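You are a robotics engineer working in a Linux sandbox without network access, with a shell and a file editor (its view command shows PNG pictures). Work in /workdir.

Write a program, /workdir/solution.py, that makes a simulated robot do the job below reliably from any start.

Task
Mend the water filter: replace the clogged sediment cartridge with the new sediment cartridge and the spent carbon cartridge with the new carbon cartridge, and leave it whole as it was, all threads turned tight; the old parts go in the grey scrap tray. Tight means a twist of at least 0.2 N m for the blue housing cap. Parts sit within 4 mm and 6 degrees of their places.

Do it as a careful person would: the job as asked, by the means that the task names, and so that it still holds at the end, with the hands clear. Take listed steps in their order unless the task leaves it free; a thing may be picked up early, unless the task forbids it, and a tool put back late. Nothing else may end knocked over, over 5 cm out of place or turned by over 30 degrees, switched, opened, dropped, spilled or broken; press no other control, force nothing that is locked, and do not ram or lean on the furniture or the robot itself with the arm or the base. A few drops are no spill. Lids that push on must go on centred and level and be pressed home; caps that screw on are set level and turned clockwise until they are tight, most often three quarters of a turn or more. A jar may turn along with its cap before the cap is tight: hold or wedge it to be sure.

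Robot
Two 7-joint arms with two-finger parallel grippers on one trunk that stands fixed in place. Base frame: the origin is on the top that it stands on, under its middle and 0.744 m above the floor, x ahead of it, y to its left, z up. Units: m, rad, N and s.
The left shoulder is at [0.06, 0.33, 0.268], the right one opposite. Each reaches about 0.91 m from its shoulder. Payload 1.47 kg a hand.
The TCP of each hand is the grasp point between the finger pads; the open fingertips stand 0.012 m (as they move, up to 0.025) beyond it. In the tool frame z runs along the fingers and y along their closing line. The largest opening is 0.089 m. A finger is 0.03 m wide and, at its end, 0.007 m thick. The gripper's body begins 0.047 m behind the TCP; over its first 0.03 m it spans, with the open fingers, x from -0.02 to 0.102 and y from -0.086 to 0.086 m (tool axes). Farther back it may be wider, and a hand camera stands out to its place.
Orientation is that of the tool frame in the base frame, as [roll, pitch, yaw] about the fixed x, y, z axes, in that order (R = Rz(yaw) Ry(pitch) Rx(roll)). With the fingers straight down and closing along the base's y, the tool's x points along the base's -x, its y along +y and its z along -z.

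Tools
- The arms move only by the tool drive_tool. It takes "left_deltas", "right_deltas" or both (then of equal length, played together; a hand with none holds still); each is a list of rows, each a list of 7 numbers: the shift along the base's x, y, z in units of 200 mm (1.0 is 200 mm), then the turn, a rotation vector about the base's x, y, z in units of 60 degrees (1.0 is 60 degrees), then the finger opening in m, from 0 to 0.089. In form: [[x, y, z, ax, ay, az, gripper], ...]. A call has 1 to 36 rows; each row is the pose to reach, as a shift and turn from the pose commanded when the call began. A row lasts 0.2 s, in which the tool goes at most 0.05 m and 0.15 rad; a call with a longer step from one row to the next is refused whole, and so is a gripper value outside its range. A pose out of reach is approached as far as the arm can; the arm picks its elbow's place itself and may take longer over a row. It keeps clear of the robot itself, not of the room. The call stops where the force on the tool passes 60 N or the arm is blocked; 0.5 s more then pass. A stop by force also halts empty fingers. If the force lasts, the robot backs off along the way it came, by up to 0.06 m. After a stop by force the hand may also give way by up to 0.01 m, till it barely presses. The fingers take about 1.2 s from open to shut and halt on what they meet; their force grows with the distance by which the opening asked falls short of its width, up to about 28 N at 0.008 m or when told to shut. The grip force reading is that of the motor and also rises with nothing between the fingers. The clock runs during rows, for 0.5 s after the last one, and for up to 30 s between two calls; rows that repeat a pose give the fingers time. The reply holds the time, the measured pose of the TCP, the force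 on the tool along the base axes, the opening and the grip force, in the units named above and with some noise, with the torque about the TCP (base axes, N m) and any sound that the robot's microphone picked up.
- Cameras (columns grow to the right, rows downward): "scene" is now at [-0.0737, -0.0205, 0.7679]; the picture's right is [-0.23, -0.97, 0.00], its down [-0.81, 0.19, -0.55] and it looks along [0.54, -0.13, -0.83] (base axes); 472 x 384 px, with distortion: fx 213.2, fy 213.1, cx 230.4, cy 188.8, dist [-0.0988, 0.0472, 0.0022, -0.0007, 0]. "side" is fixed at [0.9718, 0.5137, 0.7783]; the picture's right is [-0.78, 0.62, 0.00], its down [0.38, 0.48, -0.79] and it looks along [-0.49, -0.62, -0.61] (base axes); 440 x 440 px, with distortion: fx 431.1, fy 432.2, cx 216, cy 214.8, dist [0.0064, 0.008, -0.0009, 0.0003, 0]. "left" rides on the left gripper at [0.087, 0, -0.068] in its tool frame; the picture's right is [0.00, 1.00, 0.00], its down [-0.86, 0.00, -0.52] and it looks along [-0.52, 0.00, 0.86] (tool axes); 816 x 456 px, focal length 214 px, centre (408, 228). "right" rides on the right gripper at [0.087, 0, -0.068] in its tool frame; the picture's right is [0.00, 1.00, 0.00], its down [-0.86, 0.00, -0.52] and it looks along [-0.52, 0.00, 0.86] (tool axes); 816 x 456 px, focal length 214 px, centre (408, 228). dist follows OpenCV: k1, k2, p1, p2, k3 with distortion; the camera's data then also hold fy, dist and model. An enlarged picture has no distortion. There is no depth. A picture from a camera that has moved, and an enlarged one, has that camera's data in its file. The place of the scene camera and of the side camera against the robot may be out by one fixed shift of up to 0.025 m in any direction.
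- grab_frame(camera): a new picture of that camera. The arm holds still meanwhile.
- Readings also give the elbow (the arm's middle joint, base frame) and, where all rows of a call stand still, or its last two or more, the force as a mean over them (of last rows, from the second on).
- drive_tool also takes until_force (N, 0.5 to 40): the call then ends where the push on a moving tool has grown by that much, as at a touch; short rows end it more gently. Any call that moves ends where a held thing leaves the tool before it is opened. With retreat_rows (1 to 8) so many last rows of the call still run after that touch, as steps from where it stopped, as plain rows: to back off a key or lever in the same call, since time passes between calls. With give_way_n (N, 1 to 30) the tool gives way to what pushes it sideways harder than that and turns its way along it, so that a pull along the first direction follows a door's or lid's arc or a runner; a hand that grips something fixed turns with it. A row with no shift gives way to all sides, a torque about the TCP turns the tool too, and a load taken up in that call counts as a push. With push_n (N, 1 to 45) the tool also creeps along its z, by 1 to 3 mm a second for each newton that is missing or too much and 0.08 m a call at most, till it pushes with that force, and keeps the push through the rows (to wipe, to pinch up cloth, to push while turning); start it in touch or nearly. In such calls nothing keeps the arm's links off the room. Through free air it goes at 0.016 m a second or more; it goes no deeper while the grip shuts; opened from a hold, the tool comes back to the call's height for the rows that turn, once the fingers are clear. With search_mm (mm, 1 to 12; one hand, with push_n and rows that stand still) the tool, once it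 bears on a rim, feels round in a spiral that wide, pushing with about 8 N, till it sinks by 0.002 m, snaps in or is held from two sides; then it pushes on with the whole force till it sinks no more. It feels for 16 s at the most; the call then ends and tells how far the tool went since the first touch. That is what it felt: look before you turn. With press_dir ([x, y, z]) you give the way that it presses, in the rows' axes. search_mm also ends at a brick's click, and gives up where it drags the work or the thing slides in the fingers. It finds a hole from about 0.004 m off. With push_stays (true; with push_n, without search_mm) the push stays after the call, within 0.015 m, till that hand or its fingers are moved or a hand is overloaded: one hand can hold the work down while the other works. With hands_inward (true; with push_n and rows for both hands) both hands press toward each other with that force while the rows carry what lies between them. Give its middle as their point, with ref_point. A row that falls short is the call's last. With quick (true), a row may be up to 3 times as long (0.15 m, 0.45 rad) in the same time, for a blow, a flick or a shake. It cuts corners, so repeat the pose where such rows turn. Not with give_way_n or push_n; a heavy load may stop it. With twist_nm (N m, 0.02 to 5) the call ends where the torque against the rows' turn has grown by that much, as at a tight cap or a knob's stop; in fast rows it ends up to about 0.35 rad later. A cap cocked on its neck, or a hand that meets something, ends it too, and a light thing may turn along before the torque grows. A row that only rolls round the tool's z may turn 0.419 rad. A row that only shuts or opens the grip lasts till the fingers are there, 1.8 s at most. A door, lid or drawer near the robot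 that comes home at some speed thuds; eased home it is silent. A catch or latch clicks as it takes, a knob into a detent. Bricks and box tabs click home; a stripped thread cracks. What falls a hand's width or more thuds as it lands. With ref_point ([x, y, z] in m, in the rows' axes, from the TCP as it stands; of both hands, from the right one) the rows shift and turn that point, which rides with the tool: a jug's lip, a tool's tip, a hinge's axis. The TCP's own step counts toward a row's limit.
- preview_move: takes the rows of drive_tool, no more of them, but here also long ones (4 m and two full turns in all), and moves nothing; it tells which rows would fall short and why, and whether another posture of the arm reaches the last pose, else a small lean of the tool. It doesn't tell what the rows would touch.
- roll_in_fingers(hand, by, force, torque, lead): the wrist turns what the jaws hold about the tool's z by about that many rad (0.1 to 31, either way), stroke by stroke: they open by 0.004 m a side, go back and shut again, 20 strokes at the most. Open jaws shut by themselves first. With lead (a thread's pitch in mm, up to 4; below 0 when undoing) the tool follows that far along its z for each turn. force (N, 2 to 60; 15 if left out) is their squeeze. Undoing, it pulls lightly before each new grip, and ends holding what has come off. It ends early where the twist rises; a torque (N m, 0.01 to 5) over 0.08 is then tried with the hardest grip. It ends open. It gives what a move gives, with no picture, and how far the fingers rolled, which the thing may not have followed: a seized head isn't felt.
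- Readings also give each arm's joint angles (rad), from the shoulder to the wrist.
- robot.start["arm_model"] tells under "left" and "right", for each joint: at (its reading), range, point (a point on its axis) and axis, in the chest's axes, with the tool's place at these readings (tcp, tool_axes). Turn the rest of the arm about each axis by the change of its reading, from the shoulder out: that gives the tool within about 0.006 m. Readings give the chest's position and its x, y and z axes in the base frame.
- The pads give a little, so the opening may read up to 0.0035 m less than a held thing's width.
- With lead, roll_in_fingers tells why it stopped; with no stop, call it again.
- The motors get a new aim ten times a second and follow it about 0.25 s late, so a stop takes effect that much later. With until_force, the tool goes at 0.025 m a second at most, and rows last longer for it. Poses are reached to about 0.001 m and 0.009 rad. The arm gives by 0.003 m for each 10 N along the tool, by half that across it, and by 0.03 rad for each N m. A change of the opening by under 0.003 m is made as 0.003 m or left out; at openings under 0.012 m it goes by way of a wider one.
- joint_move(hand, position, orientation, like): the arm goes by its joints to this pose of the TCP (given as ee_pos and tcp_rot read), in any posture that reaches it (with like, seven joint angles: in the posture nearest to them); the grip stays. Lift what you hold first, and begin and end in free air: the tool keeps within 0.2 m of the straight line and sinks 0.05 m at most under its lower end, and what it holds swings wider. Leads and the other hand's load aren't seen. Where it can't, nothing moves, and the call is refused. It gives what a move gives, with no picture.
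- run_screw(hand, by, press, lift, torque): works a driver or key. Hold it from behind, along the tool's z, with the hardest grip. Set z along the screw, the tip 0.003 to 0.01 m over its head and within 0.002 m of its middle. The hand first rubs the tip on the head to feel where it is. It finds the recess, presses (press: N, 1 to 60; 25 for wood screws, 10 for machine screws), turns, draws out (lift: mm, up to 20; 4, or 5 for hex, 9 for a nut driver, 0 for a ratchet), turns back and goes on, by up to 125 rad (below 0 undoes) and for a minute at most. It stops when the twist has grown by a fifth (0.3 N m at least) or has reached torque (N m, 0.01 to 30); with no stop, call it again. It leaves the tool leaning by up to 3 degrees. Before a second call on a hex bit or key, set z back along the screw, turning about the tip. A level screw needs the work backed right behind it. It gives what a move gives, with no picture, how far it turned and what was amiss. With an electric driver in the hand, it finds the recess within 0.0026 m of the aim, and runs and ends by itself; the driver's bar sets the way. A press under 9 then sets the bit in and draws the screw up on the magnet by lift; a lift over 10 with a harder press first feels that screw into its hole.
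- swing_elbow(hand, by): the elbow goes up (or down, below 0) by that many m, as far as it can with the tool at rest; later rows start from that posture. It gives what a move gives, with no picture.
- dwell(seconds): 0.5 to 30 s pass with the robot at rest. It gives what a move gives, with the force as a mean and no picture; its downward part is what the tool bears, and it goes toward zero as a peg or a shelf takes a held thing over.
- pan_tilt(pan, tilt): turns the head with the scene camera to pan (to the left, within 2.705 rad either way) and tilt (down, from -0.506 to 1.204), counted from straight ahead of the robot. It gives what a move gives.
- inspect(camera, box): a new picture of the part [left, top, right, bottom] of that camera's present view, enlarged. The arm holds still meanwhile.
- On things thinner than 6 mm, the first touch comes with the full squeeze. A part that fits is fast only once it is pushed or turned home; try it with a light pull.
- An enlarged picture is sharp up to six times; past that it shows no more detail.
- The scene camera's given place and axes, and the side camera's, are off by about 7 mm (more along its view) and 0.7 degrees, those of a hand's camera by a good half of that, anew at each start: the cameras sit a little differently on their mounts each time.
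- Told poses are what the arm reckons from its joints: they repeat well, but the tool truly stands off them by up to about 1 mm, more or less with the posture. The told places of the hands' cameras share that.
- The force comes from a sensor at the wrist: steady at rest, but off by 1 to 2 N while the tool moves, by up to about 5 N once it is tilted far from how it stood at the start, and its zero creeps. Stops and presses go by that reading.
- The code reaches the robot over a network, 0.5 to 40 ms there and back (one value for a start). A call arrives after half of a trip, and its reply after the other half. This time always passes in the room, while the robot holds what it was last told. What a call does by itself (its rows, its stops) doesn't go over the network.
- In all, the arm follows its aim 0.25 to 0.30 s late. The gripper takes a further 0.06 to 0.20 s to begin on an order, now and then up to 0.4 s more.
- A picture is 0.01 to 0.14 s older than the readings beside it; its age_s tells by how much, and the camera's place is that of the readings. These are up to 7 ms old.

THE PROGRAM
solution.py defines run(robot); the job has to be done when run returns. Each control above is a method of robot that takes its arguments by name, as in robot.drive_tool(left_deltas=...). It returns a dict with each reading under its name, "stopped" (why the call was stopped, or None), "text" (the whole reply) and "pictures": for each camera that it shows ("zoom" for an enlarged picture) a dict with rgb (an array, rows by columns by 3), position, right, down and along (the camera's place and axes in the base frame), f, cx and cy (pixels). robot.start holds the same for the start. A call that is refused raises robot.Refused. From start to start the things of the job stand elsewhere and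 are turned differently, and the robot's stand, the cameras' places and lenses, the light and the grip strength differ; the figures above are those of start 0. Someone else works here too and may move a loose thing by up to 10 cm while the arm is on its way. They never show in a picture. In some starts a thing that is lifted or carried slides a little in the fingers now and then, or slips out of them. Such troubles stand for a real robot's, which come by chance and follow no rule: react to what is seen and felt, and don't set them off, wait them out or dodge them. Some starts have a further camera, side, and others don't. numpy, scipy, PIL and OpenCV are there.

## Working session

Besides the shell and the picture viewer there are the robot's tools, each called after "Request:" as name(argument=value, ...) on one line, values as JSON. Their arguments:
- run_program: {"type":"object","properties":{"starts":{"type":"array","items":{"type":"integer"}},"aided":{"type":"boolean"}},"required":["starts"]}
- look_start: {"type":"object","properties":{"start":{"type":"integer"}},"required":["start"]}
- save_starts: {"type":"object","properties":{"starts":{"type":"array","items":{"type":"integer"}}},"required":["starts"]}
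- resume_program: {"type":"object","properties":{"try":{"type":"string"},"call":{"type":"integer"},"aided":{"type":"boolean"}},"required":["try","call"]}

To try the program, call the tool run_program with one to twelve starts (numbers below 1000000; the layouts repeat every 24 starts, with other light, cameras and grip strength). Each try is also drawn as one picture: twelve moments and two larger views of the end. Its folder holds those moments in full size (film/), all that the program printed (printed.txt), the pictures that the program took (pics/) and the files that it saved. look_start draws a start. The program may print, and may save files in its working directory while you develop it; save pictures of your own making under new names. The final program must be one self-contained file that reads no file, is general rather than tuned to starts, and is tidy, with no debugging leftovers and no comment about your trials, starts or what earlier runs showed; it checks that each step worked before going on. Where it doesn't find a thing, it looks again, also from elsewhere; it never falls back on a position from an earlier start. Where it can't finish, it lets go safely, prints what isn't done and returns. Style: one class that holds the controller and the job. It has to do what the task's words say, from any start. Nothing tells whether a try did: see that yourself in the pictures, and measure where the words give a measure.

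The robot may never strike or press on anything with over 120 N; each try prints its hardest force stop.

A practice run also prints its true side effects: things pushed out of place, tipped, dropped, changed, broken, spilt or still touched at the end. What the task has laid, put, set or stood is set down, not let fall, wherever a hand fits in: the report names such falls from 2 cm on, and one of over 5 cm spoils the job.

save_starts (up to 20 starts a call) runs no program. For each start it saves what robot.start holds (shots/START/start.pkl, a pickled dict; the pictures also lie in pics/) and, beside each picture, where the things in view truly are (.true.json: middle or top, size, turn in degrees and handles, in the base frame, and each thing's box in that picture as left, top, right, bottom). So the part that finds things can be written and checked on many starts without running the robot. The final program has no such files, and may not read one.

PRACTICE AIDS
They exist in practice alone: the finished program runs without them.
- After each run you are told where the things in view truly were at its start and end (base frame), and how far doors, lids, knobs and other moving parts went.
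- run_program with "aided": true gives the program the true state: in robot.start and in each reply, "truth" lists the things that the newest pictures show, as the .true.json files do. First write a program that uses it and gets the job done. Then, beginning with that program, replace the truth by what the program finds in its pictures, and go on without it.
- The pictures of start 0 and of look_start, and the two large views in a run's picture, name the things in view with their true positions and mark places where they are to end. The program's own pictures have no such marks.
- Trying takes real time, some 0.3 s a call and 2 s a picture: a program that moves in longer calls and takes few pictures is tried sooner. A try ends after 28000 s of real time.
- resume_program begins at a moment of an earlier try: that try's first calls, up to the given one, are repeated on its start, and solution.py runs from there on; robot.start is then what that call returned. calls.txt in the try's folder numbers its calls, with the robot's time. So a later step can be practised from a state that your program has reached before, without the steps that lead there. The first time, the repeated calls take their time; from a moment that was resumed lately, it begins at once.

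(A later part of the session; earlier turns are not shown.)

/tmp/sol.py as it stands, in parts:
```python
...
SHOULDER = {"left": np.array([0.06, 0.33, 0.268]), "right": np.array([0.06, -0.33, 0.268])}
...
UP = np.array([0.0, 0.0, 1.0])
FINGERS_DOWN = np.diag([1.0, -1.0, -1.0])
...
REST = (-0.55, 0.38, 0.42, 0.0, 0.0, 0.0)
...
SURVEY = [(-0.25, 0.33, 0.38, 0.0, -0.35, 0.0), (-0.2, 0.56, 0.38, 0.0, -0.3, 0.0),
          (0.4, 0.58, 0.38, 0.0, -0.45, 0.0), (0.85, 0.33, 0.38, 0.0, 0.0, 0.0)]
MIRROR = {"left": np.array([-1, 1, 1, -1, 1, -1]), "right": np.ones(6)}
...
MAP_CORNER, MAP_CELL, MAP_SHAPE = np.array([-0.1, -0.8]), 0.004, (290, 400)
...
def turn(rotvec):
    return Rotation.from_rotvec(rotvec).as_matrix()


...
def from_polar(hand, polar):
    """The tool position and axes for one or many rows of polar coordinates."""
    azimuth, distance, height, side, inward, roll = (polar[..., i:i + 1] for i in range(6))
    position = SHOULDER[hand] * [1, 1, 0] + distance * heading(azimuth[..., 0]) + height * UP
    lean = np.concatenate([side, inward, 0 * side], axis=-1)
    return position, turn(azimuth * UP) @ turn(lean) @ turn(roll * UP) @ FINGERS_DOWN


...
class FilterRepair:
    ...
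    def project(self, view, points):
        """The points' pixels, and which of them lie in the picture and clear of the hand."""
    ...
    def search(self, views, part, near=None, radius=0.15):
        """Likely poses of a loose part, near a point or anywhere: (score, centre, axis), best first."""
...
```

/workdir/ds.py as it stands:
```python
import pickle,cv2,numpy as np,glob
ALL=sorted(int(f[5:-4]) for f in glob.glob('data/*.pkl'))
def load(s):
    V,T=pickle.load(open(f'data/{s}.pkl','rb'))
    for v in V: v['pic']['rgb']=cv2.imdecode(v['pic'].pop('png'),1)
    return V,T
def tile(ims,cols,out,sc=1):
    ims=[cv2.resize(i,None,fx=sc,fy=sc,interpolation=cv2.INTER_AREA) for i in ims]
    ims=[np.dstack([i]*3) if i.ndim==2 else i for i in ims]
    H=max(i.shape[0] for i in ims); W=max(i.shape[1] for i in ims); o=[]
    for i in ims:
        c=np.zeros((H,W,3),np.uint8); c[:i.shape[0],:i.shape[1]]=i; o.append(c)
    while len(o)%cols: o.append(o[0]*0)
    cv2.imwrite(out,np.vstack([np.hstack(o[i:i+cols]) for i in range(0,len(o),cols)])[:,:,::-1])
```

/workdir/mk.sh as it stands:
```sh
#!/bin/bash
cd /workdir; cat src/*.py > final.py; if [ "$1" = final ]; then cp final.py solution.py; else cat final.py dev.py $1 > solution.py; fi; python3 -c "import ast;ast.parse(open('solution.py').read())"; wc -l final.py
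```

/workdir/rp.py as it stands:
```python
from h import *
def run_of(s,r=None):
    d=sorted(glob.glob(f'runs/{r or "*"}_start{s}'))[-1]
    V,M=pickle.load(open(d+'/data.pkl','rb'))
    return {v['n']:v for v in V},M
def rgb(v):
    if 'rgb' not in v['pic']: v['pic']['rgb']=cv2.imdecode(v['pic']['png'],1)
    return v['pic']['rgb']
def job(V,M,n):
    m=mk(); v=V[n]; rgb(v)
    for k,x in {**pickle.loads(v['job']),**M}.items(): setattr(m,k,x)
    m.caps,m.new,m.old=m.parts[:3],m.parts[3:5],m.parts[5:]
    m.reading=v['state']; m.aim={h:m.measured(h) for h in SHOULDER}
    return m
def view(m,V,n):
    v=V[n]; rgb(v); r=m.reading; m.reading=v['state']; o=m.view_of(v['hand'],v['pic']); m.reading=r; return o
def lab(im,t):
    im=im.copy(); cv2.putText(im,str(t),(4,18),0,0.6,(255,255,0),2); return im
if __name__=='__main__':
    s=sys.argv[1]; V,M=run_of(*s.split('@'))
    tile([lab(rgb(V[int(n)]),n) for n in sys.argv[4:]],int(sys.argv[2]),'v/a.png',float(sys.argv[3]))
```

```bash
cd /workdir && for s in 12 5; do echo == $s; grep -A40 -m1 "fingers missed" runs/015_start$s/log.txt | grep "TRUE\|polish\|!!\|plan" | sed 's/^ *//' | cut -c1-170 | head -6; done; grep -m1 "#40 " runs/015_start10/log.txt | cut -c150-400; python3 t11.py 3 0.6 12:191 5:156 2:192; sed -n 1,30p t11.py
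```

```text
== 12
!! pick: the fingers missed the sediment housing's cap
#199 pic TRUE blue housing[0.469, -0.098, 0.031]y64t0
= polish <sediment housing's cap [ 0.4686 -0.0985  0.0325] [-0.  0.  1.]> -> 0.5499   (0.1s)
= plan <sediment housing's cap [ 0.4686 -0.0985  0.0325] [-0.  0.  1.]> -> plan(hold([0.     0.     0.0418],[-0. -0. -1.]) open 0.064 [[ 0.4686 -0.0985  0.0743],z[ 0. -0.
> pick plan(hold([0.     0.     0.0418],[-0. -0. -1.]) open 0.064 [[ 0.4686 -0.0985  0.0743],z[ 0. -0. -1.]]) [V,V]
= polish <sediment housing's cap [ 0.4686 -0.0988  0.0332] [ 0. -0.  1.]> -> 0.3366   (0.2s)
== 5
!! pick: the fingers missed the sediment housing's cap
#164 pic TRUE blue housing[0.38, -0.19, 0.034]y-127t0
#171 pic TRUE water filter[0.225, -0.056, 0.133]y85t0
= polish <sediment housing's cap [ 0.3785 -0.191   0.0304] [ 0.19 -0.16  0.97]> -> 0.7326   (0.2s)
= plan <sediment housing's cap [ 0.3785 -0.191   0.0304] [ 0.19 -0.16  0.97]> -> plan(hold([0.     0.     0.0418],[-0. -0. -1.]) open 0.064 [[ 0.3863 -0.1979  0.0709],z[-
> pick plan(hold([0.     0.     0.0418],[-0. -0. -1.]) open 0.064 [[ 0.3863 -0.1979  0.0709],z[-0.19  0.16 -0.97]]) [V,V]
in row 14 (right hand): the arm was blocked (upper arm on something outside); the commanded pose is no ['hardest press of base, trunk or arm so far: 66 N', 'stops so far: 1']
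from rp import *
ims=[]
for a in sys.argv[3:]:
    s,ns=a.split(':'); V,M=run_of(*s.split('@'))
    for n in ns.split(','):
        n=min(V,key=lambda k:abs(k-int(n))); ims.append(lab(rgb(V[n])[20:400,208:608],f'{s}:{n}'))
tile(ims,int(sys.argv[1]),'v/a.png',float(sys.argv[2]))
```

View /workdir/v/a.png

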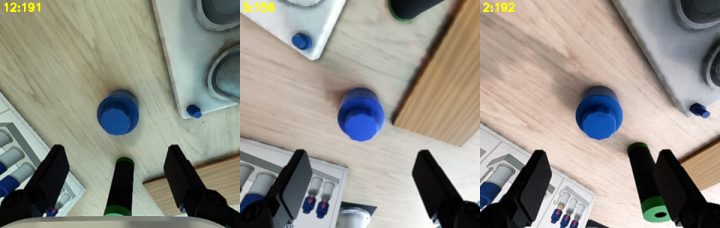

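```bash
cd /workdir && ls shots | head -50 | tr '\n' ' '; python3 - <<'E'
import pickle,glob,numpy as np
for f in sorted(glob.glob('shots/*/start.pkl'))[:2]:
    s=pickle.load(open(f,'rb'))
    print(f, [k for k in s if k not in('pictures','text')])
    for h in ('left','right'):
        m=s['arm_model'][h]; print(h,m.keys() if isinstance(m,dict) else type(m))
        if f.endswith('/0/start.pkl') or h=='right':
            for k,v in m.items():
                if isinstance(v,list) and isinstance(v[0],dict):
                    for j in v: print('  ',j)
                else: print('  ',k,v)
    print(s['chest position'],s['chest axes'],s['right_ee_pos'],s['right_tcp_rot'])
E
cat h.py; cat e1.py
```

```text
0 1 10 11 12 13 14 16 17 18 19 2 20 21 22 23 24 25 26 27 3 34 39 4 40 47 48 49 5 50 51 58 6 63 64 7 71 8 9 shots/0/start.pkl ['stopped', 'time_s', 'left_ee_pos', 'left_tcp_rot', 'left_ft_force', 'left_wrist_torque', 'left_width', 'left_grasp_force', 'left_joint angles', 'left_elbow', 'right_ee_pos', 'right_tcp_rot', 'right_ft_force', 'right_wrist_torque', 'right_width', 'right_grasp_force', 'right_joint angles', 'right_elbow', 'chest position', 'chest axes', 'head pan, tilt', 'arm_model']
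left dict_keys(['at', 'range', 'point', 'axis', 'slides', 'tcp', 'tool_axes'])
   at [0.62727, 0.00122, 0.16389, 1.57813, -0.00297, 1.56382, -2.35043]
   range [[-3.05433, 3.05433], [-2.02458, 2.05949], [-3.05433, 3.05433], [-0.05236, 3.15905], [-3.05433, 3.05433], [-1.65806, 3.10669], [-3.05433, 3.05433]]
   point [[0.06, 0.33, 0.0], [0.06, 0.33, 0.0], [0.0603, 0.3298, 0.293], [0.0972, 0.2924, 0.293], [0.3385, 0.0484, 0.3675], [0.3385, 0.0484, 0.3675], [0.392, -0.0054, 0.2704]]
   axis [[0.0, 0.0, -1.0], [0.587, 0.8096, 0.0], [-0.0011, 0.0008, -1.0], [0.7112, 0.703, -0.0002], [-0.703, 0.7112, 0.0086], [0.7112, 0.703, 0.0027], [-0.0007, -0.0031, 1.0]]
   slides [False, False, False, False, False, False, False]
   tcp [0.3921, -0.0049, 0.1206]
   tool_axes [[-1.0, 0.0, -0.0007], [0.0, 1.0, 0.0031], [0.0007, 0.0031, -1.0]]
right dict_keys(['at', 'range', 'point', 'axis', 'slides', 'tcp', 'tool_axes'])
   at [-0.95522, -0.47787, 0.54507, 2.09422, 0.24225, 1.46747, 2.65517]
   range [[-3.05433, 3.05433], [-2.02458, 2.05949], [-3.05433, 3.05433], [-0.05236, 3.15905], [-3.05433, 3.05433], [-1.65806, 3.10669], [-3.05433, 3.05433]]
   point [[0.06, -0.33, 0.0], [0.06, -0.33, 0.0], [-0.0178, -0.22, 0.2602], [0.0274, -0.2368, 0.2809], [0.3441, -0.3833, 0.3203], [0.3441, -0.3833, 0.3203], [0.4113, -0.4189, 0.2233]]
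   axis [[0.0, 0.0, 1.0], [0.8164, 0.5775, 0.0], [-0.2656, 0.3754, 0.888], [0.4321, 0.8697, -0.2385], [0.8792, -0.4652, -0.1033], [0.4677, 0.8839, 0.0002], [-0.0001, 0.0002, -1.0]]
   slides [False, False, False, False, False, False, False]
   tcp [0.4113, -0.4188, 0.0735]
   tool_axes [[-1.0, 0.0002, 0.0001], [0.0002, 1.0, 0.0002], [-0.0001, 0.0002, -1.0]]
[-0.0, 0.0, 0.2681] [[1.0, -0.0004, 0.0], [0.0004, 1.0, 0.0], [0.0, 0.0, 1.0]] [0.4112, -0.4189, 0.3414] [-3.142, 0.0, 3.141]
shots/1/start.pkl ['stopped', 'time_s', 'left_ee_pos', 'left_tcp_rot', 'left_ft_force', 'left_wrist_torque', 'left_width', 'left_grasp_force', 'left_joint angles', 'left_elbow', 'right_ee_pos', 'right_tcp_rot', 'right_ft_force', 'right_wrist_torque', 'right_width', 'right_grasp_force', 'right_joint angles', 'right_elbow', 'chest position', 'chest axes', 'head pan, tilt', 'arm_model']
left dict_keys(['at', 'range', 'point', 'axis', 'slides', 'tcp', 'tool_axes'])
right dict_keys(['at', 'range', 'point', 'axis', 'slides', 'tcp', 'tool_axes'])
   at [1.06046, -0.37821, -0.3735, 1.84638, -0.13666, 1.65213, -2.44137]
   range [[-3.05433, 3.05433], [-2.02458, 2.05949], [-3.05433, 3.05433], [-0.05236, 3.15905], [-3.05433, 3.05433], [-1.65806, 3.10669], [-3.05433, 3.05433]]
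   point [[0.06, -0.33, 0.0], [0.06, -0.33, 0.0], [0.0071, -0.4244, 0.2723], [0.046, -0.3941, 0.2904], [0.3093, -0.1859, 0.3936], [0.3093, -0.1859, 0.3936], [0.3672, -0.1372, 0.2964]]
   axis [[0.0, 0.0, 1.0], [-0.8726, 0.4885, 0.0], [-0.1804, -0.3222, 0.9293], [-0.6468, 0.7507, 0.1347], [0.7622, 0.6427, 0.0779], [-0.6446, 0.7645, -0.0011], [-0.0018, -0.003, -1.0]]
   slides [False, False, False, False, False, False, False]
   tcp [0.3669, -0.1376, 0.1466]
   tool_axes [[-1.0, -0.0002, 0.0018], [-0.0002, 1.0, -0.003], [-0.0018, -0.003, -1.0]]
[-0.0001, -0.0, 0.2679] [[1.0, 0.0001, 0.0], [-0.0001, 1.0, 0.0], [0.0, 0.0, 1.0]] [0.3668, -0.1376, 0.4146] [-3.138, -0.002, -3.142]
import time,sys,glob,os
from ds import *
np.set_printoptions(linewidth=200,suppress=True)
open('/tmp/sol.py','w').write(''.join(open(f).read() for f in sorted(glob.glob('src/*.py'))))
sys.path.insert(0,'/tmp')
from sol import *
ST=pickle.load(open('shots/0/start.pkl','rb'))
def mk(): return FilterRepair(SimpleNamespace(start=ST))
def views(m,V,tag,hand=None):
    o=[]
    for v in V:
        if v['tag']==tag and hand in(None,v['hand']):
            m.reading=v['state']; o.append(m.view_of(v['hand'],v['pic']))
    return o
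def draw(m,v,parts,z=1):
    im=np.clip(v.rgb*(0.6+0.4*v.free[...,None]),0,255).astype(np.uint8); im=cv2.resize(im,None,fx=z,fy=z,interpolation=cv2.INTER_CUBIC)
    for k,c,a in parts:
        p,n,s=m.outline(v,k,c[None],a[None])
        for q,ok,cue in zip(p[0],s[0],m.shapes[k][5]):
            if ok and cue<2: cv2.circle(im,(int(round((q[0]+.5)*z-.5)),int(round((q[1]+.5)*z-.5))),1,(255,0,0),-1)
    return im
def _exp(j):
    r=j.robot.r; r.pan_tilt(pan=0,tilt=1.2); last=[None]
    def fol(poses):
        for i in range(0,len(poses),3):
            j.drive(poses[i:i+3]); x=r.grab_frame(camera='scene'); c=[(t['centre'],t['yaw']) for t in x['truth'] if 'leaflet' in t['name']]
            print('MOVED' if c!=last[0] else '     ',j.hand,c,j.reading[j.hand+'_joint angles'][:4],j.reading[j.hand+'_elbow'],np.round(to_polar(j.hand,j.measured()),2)[[0,1,2,4]]); last[0]=c
    j.follow=fol
    j.hand='right'; j.sweep(REST); j.hand='left'
    for p in SURVEY[::-1]+[REST]: j.sweep(p)
    j.hand='right'
    for p in SURVEY: j.sweep(p)
```

```bash
cd /workdir && cp -r src src_b2 && cat > e1.py <<'E'
UPPER, FORE, HANDV = np.array([0.0525,0,0.293]), np.array([-0.0775,0,0.3425]), np.array([-0.076,0,0.247])
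SIGNS = {"left": np.array([-1,1,-1,1,-1,1,-1]), "right": np.ones(7)}
YY = np.array([0.,1,0])
def fk(hand,q):
    q = q*SIGNS[hand]; R=np.eye(3); fr=[]
    for i in range(7):
        R = R @ turn(q[...,i:i+1]*(YY if i%2 else UP)); fr.append(R)
    e = SHOULDER[hand]+fr[2]@UPPER; w=e+fr[3]@FORE
    return w+fr[5]@HANDV, fr[6]*[-1,-1,1]
def ik(hand,p,T,q3=0.,s=1):
    R7=T*[-1,-1,1]; W=p-0.247*T[:,2]-SHOULDER[hand]
    for it in range(10):
        L1,L2=np.linalg.norm(UPPER),np.linalg.norm(FORE)
        q4=np.arccos(np.clip((W@W-L1*L1-L2*L2)/(2*L1*L2),-1,1))+0.3998
        v=turn(q3*UP)@(UPPER+turn(q4*YY)@FORE)
        x=np.sqrt(max(W[0]**2+W[1]**2-v[1]**2,0))
        q1=np.arctan2(W[1],W[0])-np.arctan2(v[1],x); q2=np.arctan2(x,W[2])-np.arctan2(v[0],v[2])
        M=(turn(q1*UP)@turn(q2*YY)@turn(q3*UP)@turn(q4*YY)).T@R7
        q5,q6,q7=np.arctan2(s*M[1,2],s*M[0,2]),s*np.arccos(M[2,2]),np.arctan2(s*M[2,1],-s*M[2,0])
        W=p-R7@turn(-q7*UP)@HANDV-SHOULDER[hand]
    return np.array([q1,q2,q3,q4,q5,q6,q7])*SIGNS[hand]
def _exp(j):
    r=j.robot.r
    def go(hand,pose,q3=0.,s=1):
        p,T=pose; q=ik(hand,p,T,q3,s); t0=j.reading['time_s']; q0=np.array(j.reading[hand+'_joint angles']); w=_time.time()
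        print('GO',hand,p,'q',q,'fkerr',np.abs(fk(hand,q)[0]-p).max().round(4),'dq',np.abs(q-q0).max().round(2))
        try: j.reading=r.joint_move(hand=hand,position=p.tolist(),orientation=Rotation.from_matrix(T).as_euler('xyz').tolist(),like=q.tolist())
        except r.Refused as e: print('  REFUSED',e,'wall %.1f'%(_time.time()-w)); return
        x=j.reading
        print('  dt %.1f wall %.1f'%(x['time_s']-t0,_time.time()-w),'q err',(np.array(x[hand+'_joint angles'])-q).round(3),'p err',(x[hand+'_ee_pos']-p).round(4),x['stopped'],[l for l in x['text'].split('\n') if not l.startswith(('left', 'right', 'time_s', 'chest', 'head pan'))])
    P=lambda h,*a: from_polar(h,np.array(a)*MIRROR[h])
    go('left',P('left',*REST),0.85); go('right',P('right',*REST),-0.85)
    go('right',P('right',-0.5,0.38,0.42,0,0,0),-0.85)
    go('right',P('right',-0.5,0.38,0.42,0,0,0),0)
    go('right',P('right',0,0.5,0.3,0,0,2))
    go('right',P('right',0,0.5,0.3,0,0,-2.5))
    go('right',P('right',0,0.6,0.25,0,-1.3,0),0,-1)
    go('right',P('right',0,0.5,0.25,1.2,0,1),0,1)
    go('right',P('right',0,0.5,0.25,1.2,0,1),0,-1)
    go('right',P('right',0,0.5,0.25,-1.2,0,-1),0,1)
    D=FINGERS_DOWN
    go('right',(np.array([0.43,-0.05,0.25]),D)); go('right',(np.array([0.43,-0.05,0.1]),D))
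    go('right',(np.array([0.68,-0.2,0.1]),D))
    go('right',(np.array([0.3,-0.45,0.15]),D))
    go('right',(np.array([0.2,0.0,0.15]),D))
    go('right',P('right',*REST),-0.85)
E
./mk.sh e1.py
```

```text
1524 final.py
```

Request:
run_program(starts=[7], aided=true)

```text
start 7: the program ran to its end; ended at 51 s after 16 calls; force stops 0; side effects: none; picture: runs/016_start7/film.png
truly, at the start (base frame, m): three stage water filter middle [0.598, 0.004, 0.058], turned 100.0 degrees; new sediment cartridge middle [0.397, -0.463, 0.018], turned 176.0 degrees; new carbon cartridge middle [0.51, -0.494, 0.018], turned 175.0 degrees; resin cartridge middle [0.595, 0.084, 0.088], turned 100.0 degrees; blue housing cap middle [0.624, -0.083, 0.142], turned 100.0 degrees; blue housing cap middle [0.61, 0.0, 0.143], turned -135.0 degrees; blue housing cap middle [0.595, 0.084, 0.142], turned 100.0 degrees; clogged sediment cartridge middle [0.624, -0.083, 0.088], turned 100.0 degrees; spent carbon cartridge middle [0.61, 0.0, 0.088], turned 100.0 degrees; filter scrap top [0.579, 0.29, 0.001], turned 91.0 degrees; water filter leaflet middle [0.175, 0.048, 0.129], turned 80.0 degrees; grey scrap tray middle [0.579, 0.29, 0.015], turned 91.0 degrees
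truly, at the end (base frame, m): three stage water filter middle [0.638, 0.001, 0.058], turned 115.0 degrees; new sediment cartridge middle [0.397, -0.463, 0.018], turned 176.0 degrees; new carbon cartridge middle [0.51, -0.494, 0.018], turned 175.0 degrees; resin cartridge middle [0.616, 0.077, 0.088], turned 93.0 degrees; blue housing cap middle [0.687, -0.076, 0.142], turned 117.0 degrees; blue housing cap middle [0.651, 0.001, 0.143], turned -119.0 degrees; blue housing cap middle [0.614, 0.077, 0.142], turned 115.0 degrees; clogged sediment cartridge middle [0.689, -0.076, 0.088], turned 115.0 degrees; spent carbon cartridge middle [0.653, 0.0, 0.088], turned 116.0 degrees; filter scrap top [0.579, 0.29, 0.001], turned 91.0 degrees
 sim 51.3 wall 36
```

```bash
cd /workdir && cat $(ls -d runs/*_start7 | tail -1)/log.txt | cut -c1-420
```

```text
GO left [0.384  0.5286 0.42  ] q [ 0.7094 -0.549  -0.85    1.7596 -0.4098  1.75    0.4114] fkerr 0.0025 dq 2.88
  dt 4.0 wall 2.5 q err [-0.028  0.017  0.004 -0.001  0.014 -0.01  -0.024] p err [ 0.0002  0.0004 -0.0004] None []
GO right [ 0.384  -0.5286  0.42  ] q [ 0.7094 -0.549  -0.85    1.7596 -0.4098  1.75    0.4114] fkerr 0.0025 dq 2.84
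  dt 3.8 wall 2.4 q err [-0.034  0.015  0.007  0.003  0.019 -0.013 -0.024] p err [ 0.0002  0.     -0.0001] None []
GO right [ 0.3935 -0.5122  0.42  ] q [ 0.7594 -0.549  -0.85    1.7596 -0.4098  1.75    0.4114] fkerr 0.0025 dq 0.08
  dt 0.8 wall 0.7 q err [-0.063  0.039  0.019 -0.001  0.031 -0.015 -0.037] p err [-0.0002 -0.     -0.0001] None []
GO right [ 0.3935 -0.5122  0.42  ] q [-0.5    -0.284   0.      1.7795  0.      1.6461  0.    ] fkerr 0.0 dq 1.2
  dt 2.1 wall 1.3 q err [ 0.015  0.001 -0.012 -0.002 -0.003  0.003 -0.   ] p err [-0.0002 -0.      0.0001] None []
GO right [ 0.56 -0.33  0.3 ] q [ 0.      0.0704  0.      1.7502  0.      1.321  -2.    ] fkerr 0.0 dq 2.0
  dt 2.9 wall 1.8 q err [-0.122  0.005  0.127 -0.005 -0.009  0.004  0.007] p err [ 0.0004  0.0001 -0.0002] None []
GO right [ 0.56 -0.33  0.3 ] q [0.     0.0704 0.     1.7502 0.     1.321  2.5   ] fkerr 0.0 dq 4.49
  dt 5.8 wall 3.7 q err [ 0.012 -0.    -0.012  0.002  0.    -0.003 -0.001] p err [ 0.0001 -0.0002 -0.0003] None []
GO right [ 0.66 -0.33  0.25] q [ 0.      0.3135  0.      2.4399 -0.     -0.9118 -0.    ] fkerr 0.0 dq 2.5
  dt 3.5 wall 2.4 q err [ 0.012 -0.002 -0.014  0.     0.     0.006  0.002] p err [-0.0003 -0.0002 -0.0005] None []
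GO right [ 0.56 -0.33  0.25] q [-0.4464  0.4092  0.      1.7622  1.0114  1.6984 -1.7223] fkerr 0.0 dq 2.6
  dt 3.6 wall 2.4 q err [ 0.013 -0.002 -0.014  0.003  0.005 -0.    -0.001] p err [ 0.0004 -0.0001  0.0001] None []
GO right [ 0.56 -0.33  0.25] q [-0.4112  0.9889  0.      1.0493 -2.0927 -1.7409  1.5504] fkerr 0.0 dq 3.44
  dt 6.7 wall 4.5 q err [-0.128  0.02   0.272 -0.021 -0.186  0.088  0.085] p err [0.0002 0.0002 0.    ] None []
GO right [ 0.56 -0.33  0.25] q [ 0.4464  0.4092  0.      1.7622 -1.0114  1.6984  1.7223] fkerr 0.0 dq 3.35
  dt 5.1 wall 3.5 q err [-0.015 -0.002  0.019  0.003 -0.007  0.004  0.004] p err [-0.0003  0.0002  0.0005] None []
GO right [ 0.43 -0.05  0.25] q [ 0.6478 -0.0323  0.      2.0133  0.      1.1605  0.6478] fkerr 0.0 dq 1.08
  dt 1.9 wall 1.6 q err [-0.088  0.002  0.091 -0.002 -0.003  0.003  0.003] p err [-0.0007  0.0008 -0.0002] None []
GO right [ 0.43 -0.05  0.1 ] q [0.6478 0.1662 0.     2.2375 0.     0.7379 0.6478] fkerr 0.0 dq 0.43
  dt 1.2 wall 0.9 q err [-0.096  0.002  0.098  0.002 -0.024 -0.001  0.015] p err [-0.0001 -0.0003  0.    ] None []
GO right [ 0.68 -0.2   0.1 ] q [0.2067 0.6834 0.     1.4438 0.     1.0144 0.2067] fkerr 0.0 dq 0.8
  dt 2.4 wall 2.4 q err [ 0.004 -0.002 -0.003  0.006  0.003 -0.007 -0.003] p err [-0.001   0.0016 -0.0001] None []
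GO right [ 0.3  -0.45  0.15] q [-0.4636 -0.6304  0.      2.8295  0.      0.9425 -0.4636] fkerr 0.0 dq 1.38
  dt 3.1 wall 2.3 q err [ 0.01   0.002 -0.01  -0.001 -0.005 -0.003  0.001] p err [ 0.0003  0.0001 -0.0002] None []
GO right [0.2  0.   0.15] q [ 1.1696 -0.2653  0.      2.5559  0.      0.851   1.1696] fkerr 0.0 dq 1.63
  dt 2.7 wall 2.0 q err [-0.044  0.     0.044 -0.001  0.014 -0.001 -0.013] p err [0.     0.0001 0.0002] None []
GO right [ 0.384  -0.5286  0.42  ] q [ 0.7094 -0.549  -0.85    1.7596 -0.4098  1.75    0.4114] fkerr 0.0025 dq 0.9
  dt 1.7 wall 1.5 q err [-0.028  0.02   0.    -0.006  0.019 -0.006 -0.027] p err [-0.0006 -0.0019  0.0006] None []
```

```bash
cd /workdir && ls runs/016_start7/film | head -20 | tr '\n' ' '; ls shots/*/pics/*side.png | tr '\n' ' '; python3 - <<'E'
import json,glob
for s in range(24):
    for f in sorted(glob.glob(f'/workdir/shots/{s if s!=15 else 39}/pics/*.true.json')):
        t=json.load(open(f)); t=t if isinstance(t,list) else t.get('things',t)
        l=[x for x in t if 'leaflet' in x['name']]
        if l: print(s,{k:v for k,v in l[0].items() if k in('centre','middle','size','yaw','turn')}); break
E
```

```text
00_0s.png 01_8s.png 02_14s.png 03_14s.png 04_19s.png 05_27s.png 06_33s.png 07_38s.png 08_44s.png 09_44s.png 10_50s.png 11_51s.png shots/0/pics/000_side.png shots/1/pics/000_side.png shots/10/pics/000_side.png shots/11/pics/000_side.png shots/12/pics/000_side.png shots/13/pics/000_side.png shots/14/pics/000_side.png shots/16/pics/000_side.png shots/17/pics/000_side.png shots/18/pics/000_side.png shots/19/pics/000_side.png shots/2/pics/000_side.png shots/20/pics/000_side.png shots/21/pics/000_side.png shots/22/pics/000_side.png shots/23/pics/000_side.png shots/24/pics/000_side.png shots/25/pics/000_side.png shots/26/pics/000_side.png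 shots/27/pics/000_side.png shots/3/pics/000_side.png shots/34/pics/000_side.png shots/39/pics/000_side.png shots/4/pics/000_side.png shots/40/pics/000_side.png shots/47/pics/000_side.png shots/48/pics/000_side.png shots/49/pics/000_side.png shots/5/pics/000_side.png shots/50/pics/000_side.png shots/51/pics/000_side.png shots/58/pics/000_side.png shots/6/pics/000_side.png shots/63/pics/000_side.png shots/64/pics/000_side.png shots/7/pics/000_side.png shots/71/pics/000_side.png shots/8/pics/000_side.png shots/9/pics/000_side.png 0 {'centre': [0.505, 0.115, 0.072], 'size': [0.42, 0.193, 0.265], 'yaw': 51.0}
1 {'centre': [0.182, 0.001, 0.123], 'size': [0.42, 0.193, 0.265], 'yaw': 90.0}
2 {'centre': [0.181, 0.042, 0.128], 'size': [0.42, 0.193, 0.265], 'yaw': 87.0}
3 {'centre': [0.195, -0.023, 0.128], 'size': [0.42, 0.193, 0.265], 'yaw': 88.0}
4 {'centre': [0.196, -0.08, 0.13], 'size': [0.42, 0.193, 0.265], 'yaw': 95.0}
5 {'centre': [0.217, -0.052, 0.133], 'size': [0.42, 0.193, 0.265], 'yaw': 82.0}
6 {'centre': [0.186, 0.006, 0.132], 'size': [0.42, 0.193, 0.265], 'yaw': 85.0}
7 {'centre': [0.175, 0.048, 0.129], 'size': [0.42, 0.193, 0.265], 'yaw': 80.0}
8 {'centre': [0.16, 0.009, 0.129], 'size': [0.42, 0.193, 0.265], 'yaw': 83.0}
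9 {'centre': [0.226, 0.092, 0.124], 'size': [0.42, 0.193, 0.265], 'yaw': 83.0}
10 {'centre': [0.21, -0.068, 0.132], 'size': [0.42, 0.193, 0.265], 'yaw': 92.0}
11 {'centre': [0.179, -0.004, 0.129], 'size': [0.42, 0.193, 0.265], 'yaw': 101.0}
12 {'centre': [0.178, 0.049, 0.13], 'size': [0.42, 0.193, 0.265], 'yaw': 84.0}
13 {'centre': [0.18, -0.021, 0.128], 'size': [0.42, 0.193, 0.265], 'yaw': 92.0}
14 {'centre': [0.196, 0.021, 0.132], 'size': [0.42, 0.193, 0.265], 'yaw': 92.0}
15 {'centre': [0.496, 0.209, 0.125], 'size': [0.42, 0.193, 0.265], 'yaw': 12.0}
16 {'centre': [0.471, 0.166, 0.132], 'size': [0.42, 0.193, 0.265], 'yaw': 8.0}
17 {'centre': [0.554, 0.175, 0.126], 'size': [0.42, 0.193, 0.265], 'yaw': -7.0}
18 {'centre': [0.193, -0.014, 0.124], 'size': [0.42, 0.193, 0.265], 'yaw': 92.0}
19 {'centre': [0.21, 0.083, 0.132], 'size': [0.42, 0.193, 0.265], 'yaw': 85.0}
20 {'centre': [0.167, 0.003, 0.128], 'size': [0.42, 0.193, 0.265], 'yaw': 87.0}
21 {'centre': [0.186, 0.045, 0.131], 'size': [0.42, 0.193, 0.265], 'yaw': 82.0}
22 {'centre': [0.212, 0.03, 0.128], 'size': [0.42, 0.193, 0.265], 'yaw': 90.0}
23 {'centre': [0.472, 0.187, 0.127], 'size': [0.42, 0.193, 0.265], 'yaw': 1.0}
```

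```bash
cd /workdir && python3 - <<'E'
from rp import *
import json
ims=[]
def true_leaf(s):
    for f in sorted(glob.glob(f'/workdir/shots/{s}/pics/*.true.json')):
        t=json.load(open(f)); t=t if isinstance(t,list) else t.get('things',t)
        l=[x for x in t if 'leaflet' in x['name']]
        if l: return l[0]
for s in (0,5,7):
    V,M=run_of(s,'015'); ns=sorted(V)[:8]; m=job(V,M,sorted(V)[9]); L=true_leaf(s)
    R=turn(np.radians(L['yaw'])*UP); C=np.array(L['centre'])
    cs=C+np.array(list(itertools.product((-1,1),repeat=3)))*np.array(L['size'])/2@R.T
    for n in (ns[0],ns[7]):
        v=view(m,V,n); im=rgb(V[n]).copy()
        for i in range(8):
            for k in (1,2,4):
                if not i&k:
                    pts=np.linspace(cs[i],cs[i|k],30); px,_=m.project(v,pts)
                    for p in px:
                        if np.abs(p).max()<3000: cv2.circle(im,tuple(int(x) for x in p),1,(255,0,255),-1)
        ims.append(im)
    mp=np.dstack([(M['leaflet']<0)*200]*3).astype(np.uint8)
    cv2.polylines(mp,[((cs[[0,2,6,4],:2]-MAP_CORNER)/MAP_CELL)[:,::-1].astype(np.int32)],True,(255,0,255))
    ims.append(cv2.resize(np.pad(mp[::-1,::-1],((0,0),(59,60),(0,0))),(816,456)))
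tile(ims,3,'v/a.png',0.6)
E
```

```text
(no output)
```

View /workdir/v/a.png

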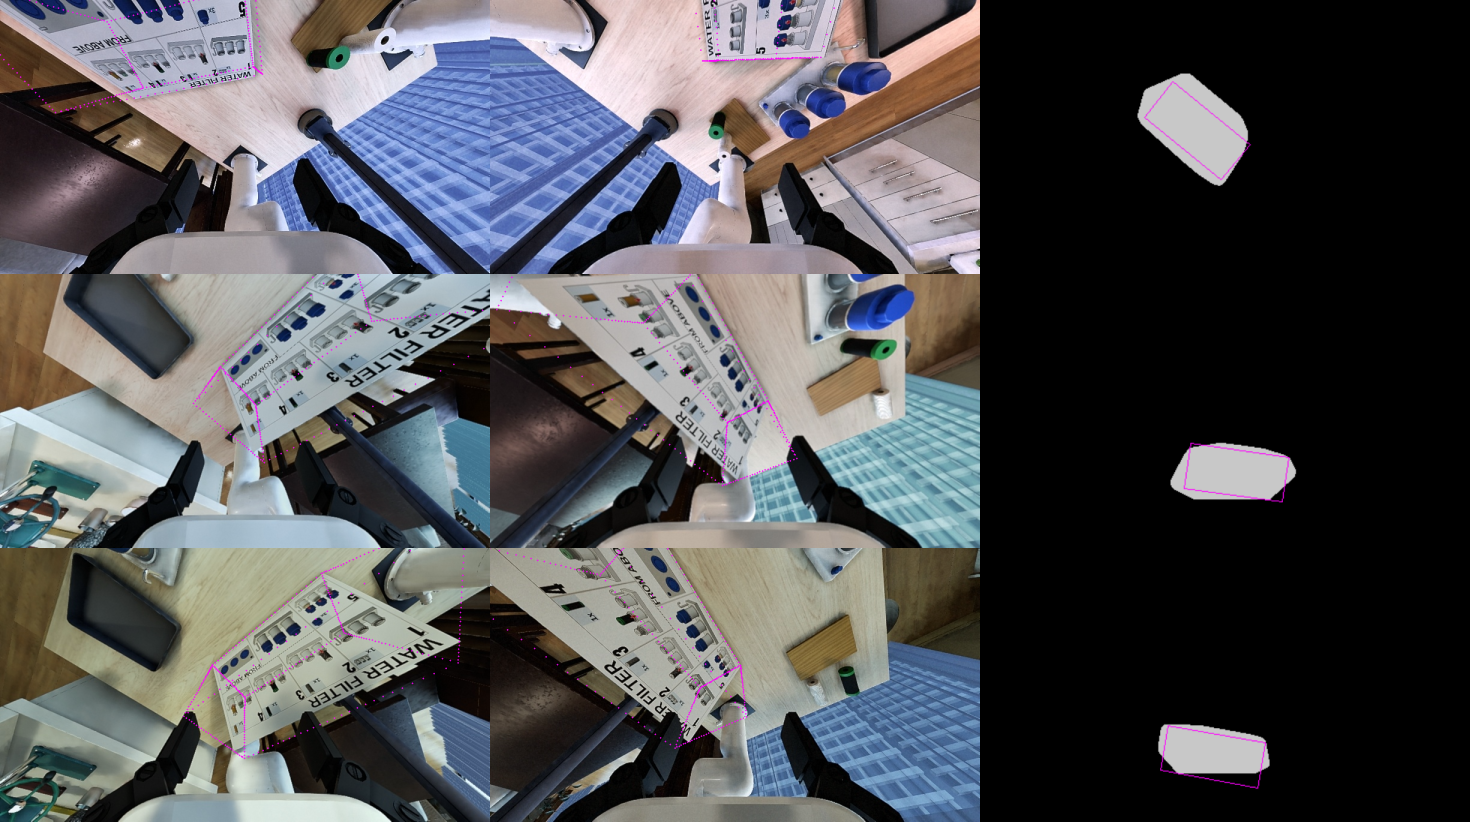

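```bash
cd /workdir && cat > t13.py <<'E'
import re,sys,glob,numpy as np
np.set_printoptions(precision=1,suppress=True)
for d in sorted(glob.glob(f'runs/{sys.argv[1]}_start*')):
    prev=None;caps=[];out=[]
    for l in open(d+'/log.txt'):
        for m in re.finditer(r'blue housing\[([-\d.]+), ([-\d.]+), ([-\d.]+)\]',l):
            c=np.array(m.groups(),float)
            if 0.12<c[2]<0.17: caps=[x for x in caps if np.linalg.norm(x-c[:2])>0.03]+[c[:2]]
        if '> unscrew' in l or '> screw' in l: out.append('|')
        m=re.search(r'#\d+ \. (\w) t\S+ p(\[.*?\]) psi(\S+) F(\[.*?\]).* w(\S+) g(\S+)',l)
        if not m: continue
        cur=(np.array(eval(m[2])),float(m[3]),np.array(eval(m[4])),float(m[6]))
        if prev and cur[3]>20 and prev[3]>20 and abs(cur[1]-prev[1])>1.5 and np.linalg.norm(cur[0]-prev[0])<0.015:
            t=cur[1]-prev[1];R=np.array([[np.cos(t),-np.sin(t)],[np.sin(t),np.cos(t)]])
            k=float(sys.argv[2]); p1=(prev[0]+k*prev[2])[:2];p2=(cur[0]+k*cur[2])[:2]
            c=np.linalg.solve(np.eye(2)-R,p2-R@p1); tr=min(caps,key=lambda x:np.linalg.norm(x-c))
            out.append('%.1f,%.1f'%tuple((c-tr)*1000))
        prev=cur
    print(d[9:],' '.join(out))
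E
python3 t13.py 015 0.00015
```

```text
start0 | 0.1,0.1 -0.0,0.0 -0.5,0.2 0.4,-0.9 | -0.4,-0.1 -0.3,-0.2 -0.3,-0.1 | -0.6,0.4 -0.7,0.4 -1.2,0.3 -1.5,-1.2 | -1.0,0.1 -0.8,0.6 -0.6,0.4
start1 | -0.4,-0.1 -0.8,-0.2 -0.5,-0.3 | -0.4,0.1 -0.4,-0.3 -0.4,-0.3 | 0.3,-0.3 -0.1,-0.4 | 0.0,0.2 0.3,0.0 0.0,-0.2
start10 | 0.4,-1.0 0.3,-1.0 -0.3,-0.9 | -0.9,-1.4 -0.5,-0.9 0.0,-1.3 | 0.2,-0.6 0.7,-0.5 -0.1,-0.1 | 0.5,-0.4 0.4,-0.1 0.7,-0.8
start11 | 0.5,0.3 0.6,-0.8
start12 | 0.2,0.1 0.1,-0.1 0.7,-1.4 | -0.5,-0.7 -0.5,-0.2 -0.3,-0.4 | -0.1,0.3 0.1,0.4 -0.9,-0.5 | 0.1,-0.1 0.2,0.1 0.1,0.4
start19 | -0.7,0.5 -0.8,0.3 -0.2,0.0 | -0.0,0.4 -0.0,0.9 0.1,0.4 | | 1.3,0.0 1.4,-0.0 0.9,-0.3 | 1.4,0.1 1.3,-0.2 1.1,0.2
start2 | 0.4,1.2 0.2,0.7 0.2,-0.6 | 2.0,-2.8 -0.5,0.1 -0.0,0.8 |
start3 | 0.1,1.0 -0.3,0.7 -0.6,-2.9 0.2,-2.2
start5 | 0.5,-2.2 2.0,-0.2 | 3.9,2.6 4.6,1.8 | -0.4,-0.7 -0.3,-0.8 0.0,-0.9 | -0.2,-1.0 -0.2,-0.9 | |
start6 | -0.5,-0.0 -0.5,0.2 -1.2,2.6 | -1.0,0.4 -1.2,0.3 0.1,0.2 | -0.1,0.0 -0.2,-0.2 -0.2,-0.4 | -0.3,-0.1 -0.2,-0.3 0.7,-0.3
start7 | -0.0,0.6 0.0,0.4 0.8,-0.4
start9 | 0.7,-0.5 0.7,-0.6 0.6,-0.5 1.5,0.0 | 0.7,-1.7 0.8,-1.6 0.8,-1.8 | | | -0.1,1.7 -0.3,1.5 0.2,0.7 | 0.7,-0.7 1.3,-1.7 1.2,-1.3
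```

```bash
cd /workdir && python3 - <<'E'
from h import *
exec(open('e1.py').read().split('def _exp')[0])
for p,q3s in zip([REST]+SURVEY,[(-0.55,-0.6),(-0.3,-0.4),(-0.45,-0.6),(0,),(0,)]):
    for q3 in q3s: print(p,ik('right',*from_polar('right',np.array(p)),q3).round(2))
import json
for s in (39,63,16,40,64,23,47,71,17,14):
    o={}
    for f in sorted(glob.glob(f'/workdir/shots/{s}/pics/*.true.json')):
        t=json.load(open(f)); t=t if isinstance(t,list) else t.get('things',t)
        for x in t:
            if x['name'].startswith('new') or 'board' in x['name']: o[x['name'][:9]]=(x['centre'],x['yaw'],x['tilt'])
    print(s,o)
z=[];q=[]
for f in glob.glob('shots/*/start.pkl'):
    s=pickle.load(open(f,'rb'))
    for h in SHOULDER: z.append(s[h+'_ee_pos']); q.append(s[h+'_joint angles'])
print(np.min(z,0),np.max(z,0),np.min(q,0),np.max(q,0))
E
```

```text
(-0.55, 0.38, 0.42, 0.0, 0.0, 0.0) [ 0.17 -0.35 -0.55  1.78 -0.18  1.67  0.18]
(-0.55, 0.38, 0.42, 0.0, 0.0, 0.0) [ 0.24 -0.37 -0.6   1.77 -0.2   1.67  0.2 ]
(-0.25, 0.33, 0.38, 0.0, -0.35, 0.0) [ 0.24 -0.84 -0.3   2.35 -0.32  1.26  0.3 ]
(-0.25, 0.33, 0.38, 0.0, -0.35, 0.0) [ 0.43 -0.89 -0.4   2.34 -0.45  1.32  0.41]
(-0.2, 0.56, 0.38, 0.0, -0.3, 0.0) [ 0.24  0.05 -0.45  1.65  0.03  1.15 -0.02]
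(-0.2, 0.56, 0.38, 0.0, -0.3, 0.0) [ 0.38  0.05 -0.6   1.65  0.04  1.15 -0.02]
(0.4, 0.58, 0.38, 0.0, -0.45, 0.0) [ 0.4   0.    0.    1.77  0.    0.92 -0.  ]
(0.85, 0.33, 0.38, 0.0, 0.0, 0.0) [ 0.85 -0.48  0.    2.06  0.    1.56  0.  ]
39 {'new sedim': ([0.066, -0.23, 0.015], 91.0, 90), 'new carbo': ([0.257, -0.269, 0.065], -41.0, 0), 'cartridge': ([0.201, -0.215, -0.003], 0.0, 0)}
63 {'new sedim': ([0.045, -0.231, 0.015], 91.0, 90), 'new carbo': ([0.257, -0.269, 0.065], -41.0, 0), 'cartridge': ([0.201, -0.215, -0.003], 0.0, 0)}
16 {'new sedim': ([0.085, -0.177, 0.022], -92.0, 90), 'new carbo': ([0.172, -0.263, 0.07], 133.0, 0), 'cartridge': ([0.227, -0.209, 0.004], -2.0, 0)}
40 {'new sedim': ([0.076, -0.177, 0.022], -92.0, 90), 'new carbo': ([0.172, -0.263, 0.07], 133.0, 0), 'cartridge': ([0.227, -0.209, 0.004], -2.0, 0)}
64 {'new sedim': ([0.073, -0.177, 0.022], -92.0, 90), 'new carbo': ([0.172, -0.263, 0.07], 133.0, 0)}
23 {'new sedim': ([0.073, -0.222, 0.018], 87.0, 90), 'new carbo': ([0.218, -0.291, 0.067], -19.0, 0)}
47 {'new sedim': ([0.068, -0.212, 0.017], 90.0, 90), 'new carbo': ([0.218, -0.291, 0.067], -19.0, 0), 'cartridge': ([0.236, -0.208, -0.001], -4.0, 0)}
71 {'new sedim': ([0.08, -0.191, 0.018], -94.0, 90), 'new carbo': ([0.218, -0.291, 0.067], -19.0, 0), 'cartridge': ([0.236, -0.208, -0.001], -4.0, 0)}
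17 {'new sedim': ([0.188, -0.214, 0.062], 60.0, 0), 'new carbo': ([0.207, -0.293, 0.062], 114.0, 0), 'cartridge': ([0.252, -0.232, -0.001], -4.0, 0)}
14 {'new sedim': ([0.437, -0.388, 0.07], 139.0, 0), 'new carbo': ([0.679, -0.237, 0.021], -75.0, 90), 'cartridge': ([0.519, -0.34, 0.004], 104.0, 0)}
[ 0.3156 -0.6383  0.3114] [0.5497 0.2537 0.4234] [-1.141 -1.021 -1.37   1.396 -0.675  1.361 -2.801] [1.904 0.222 0.784 2.25  0.393 1.939 2.801]
```

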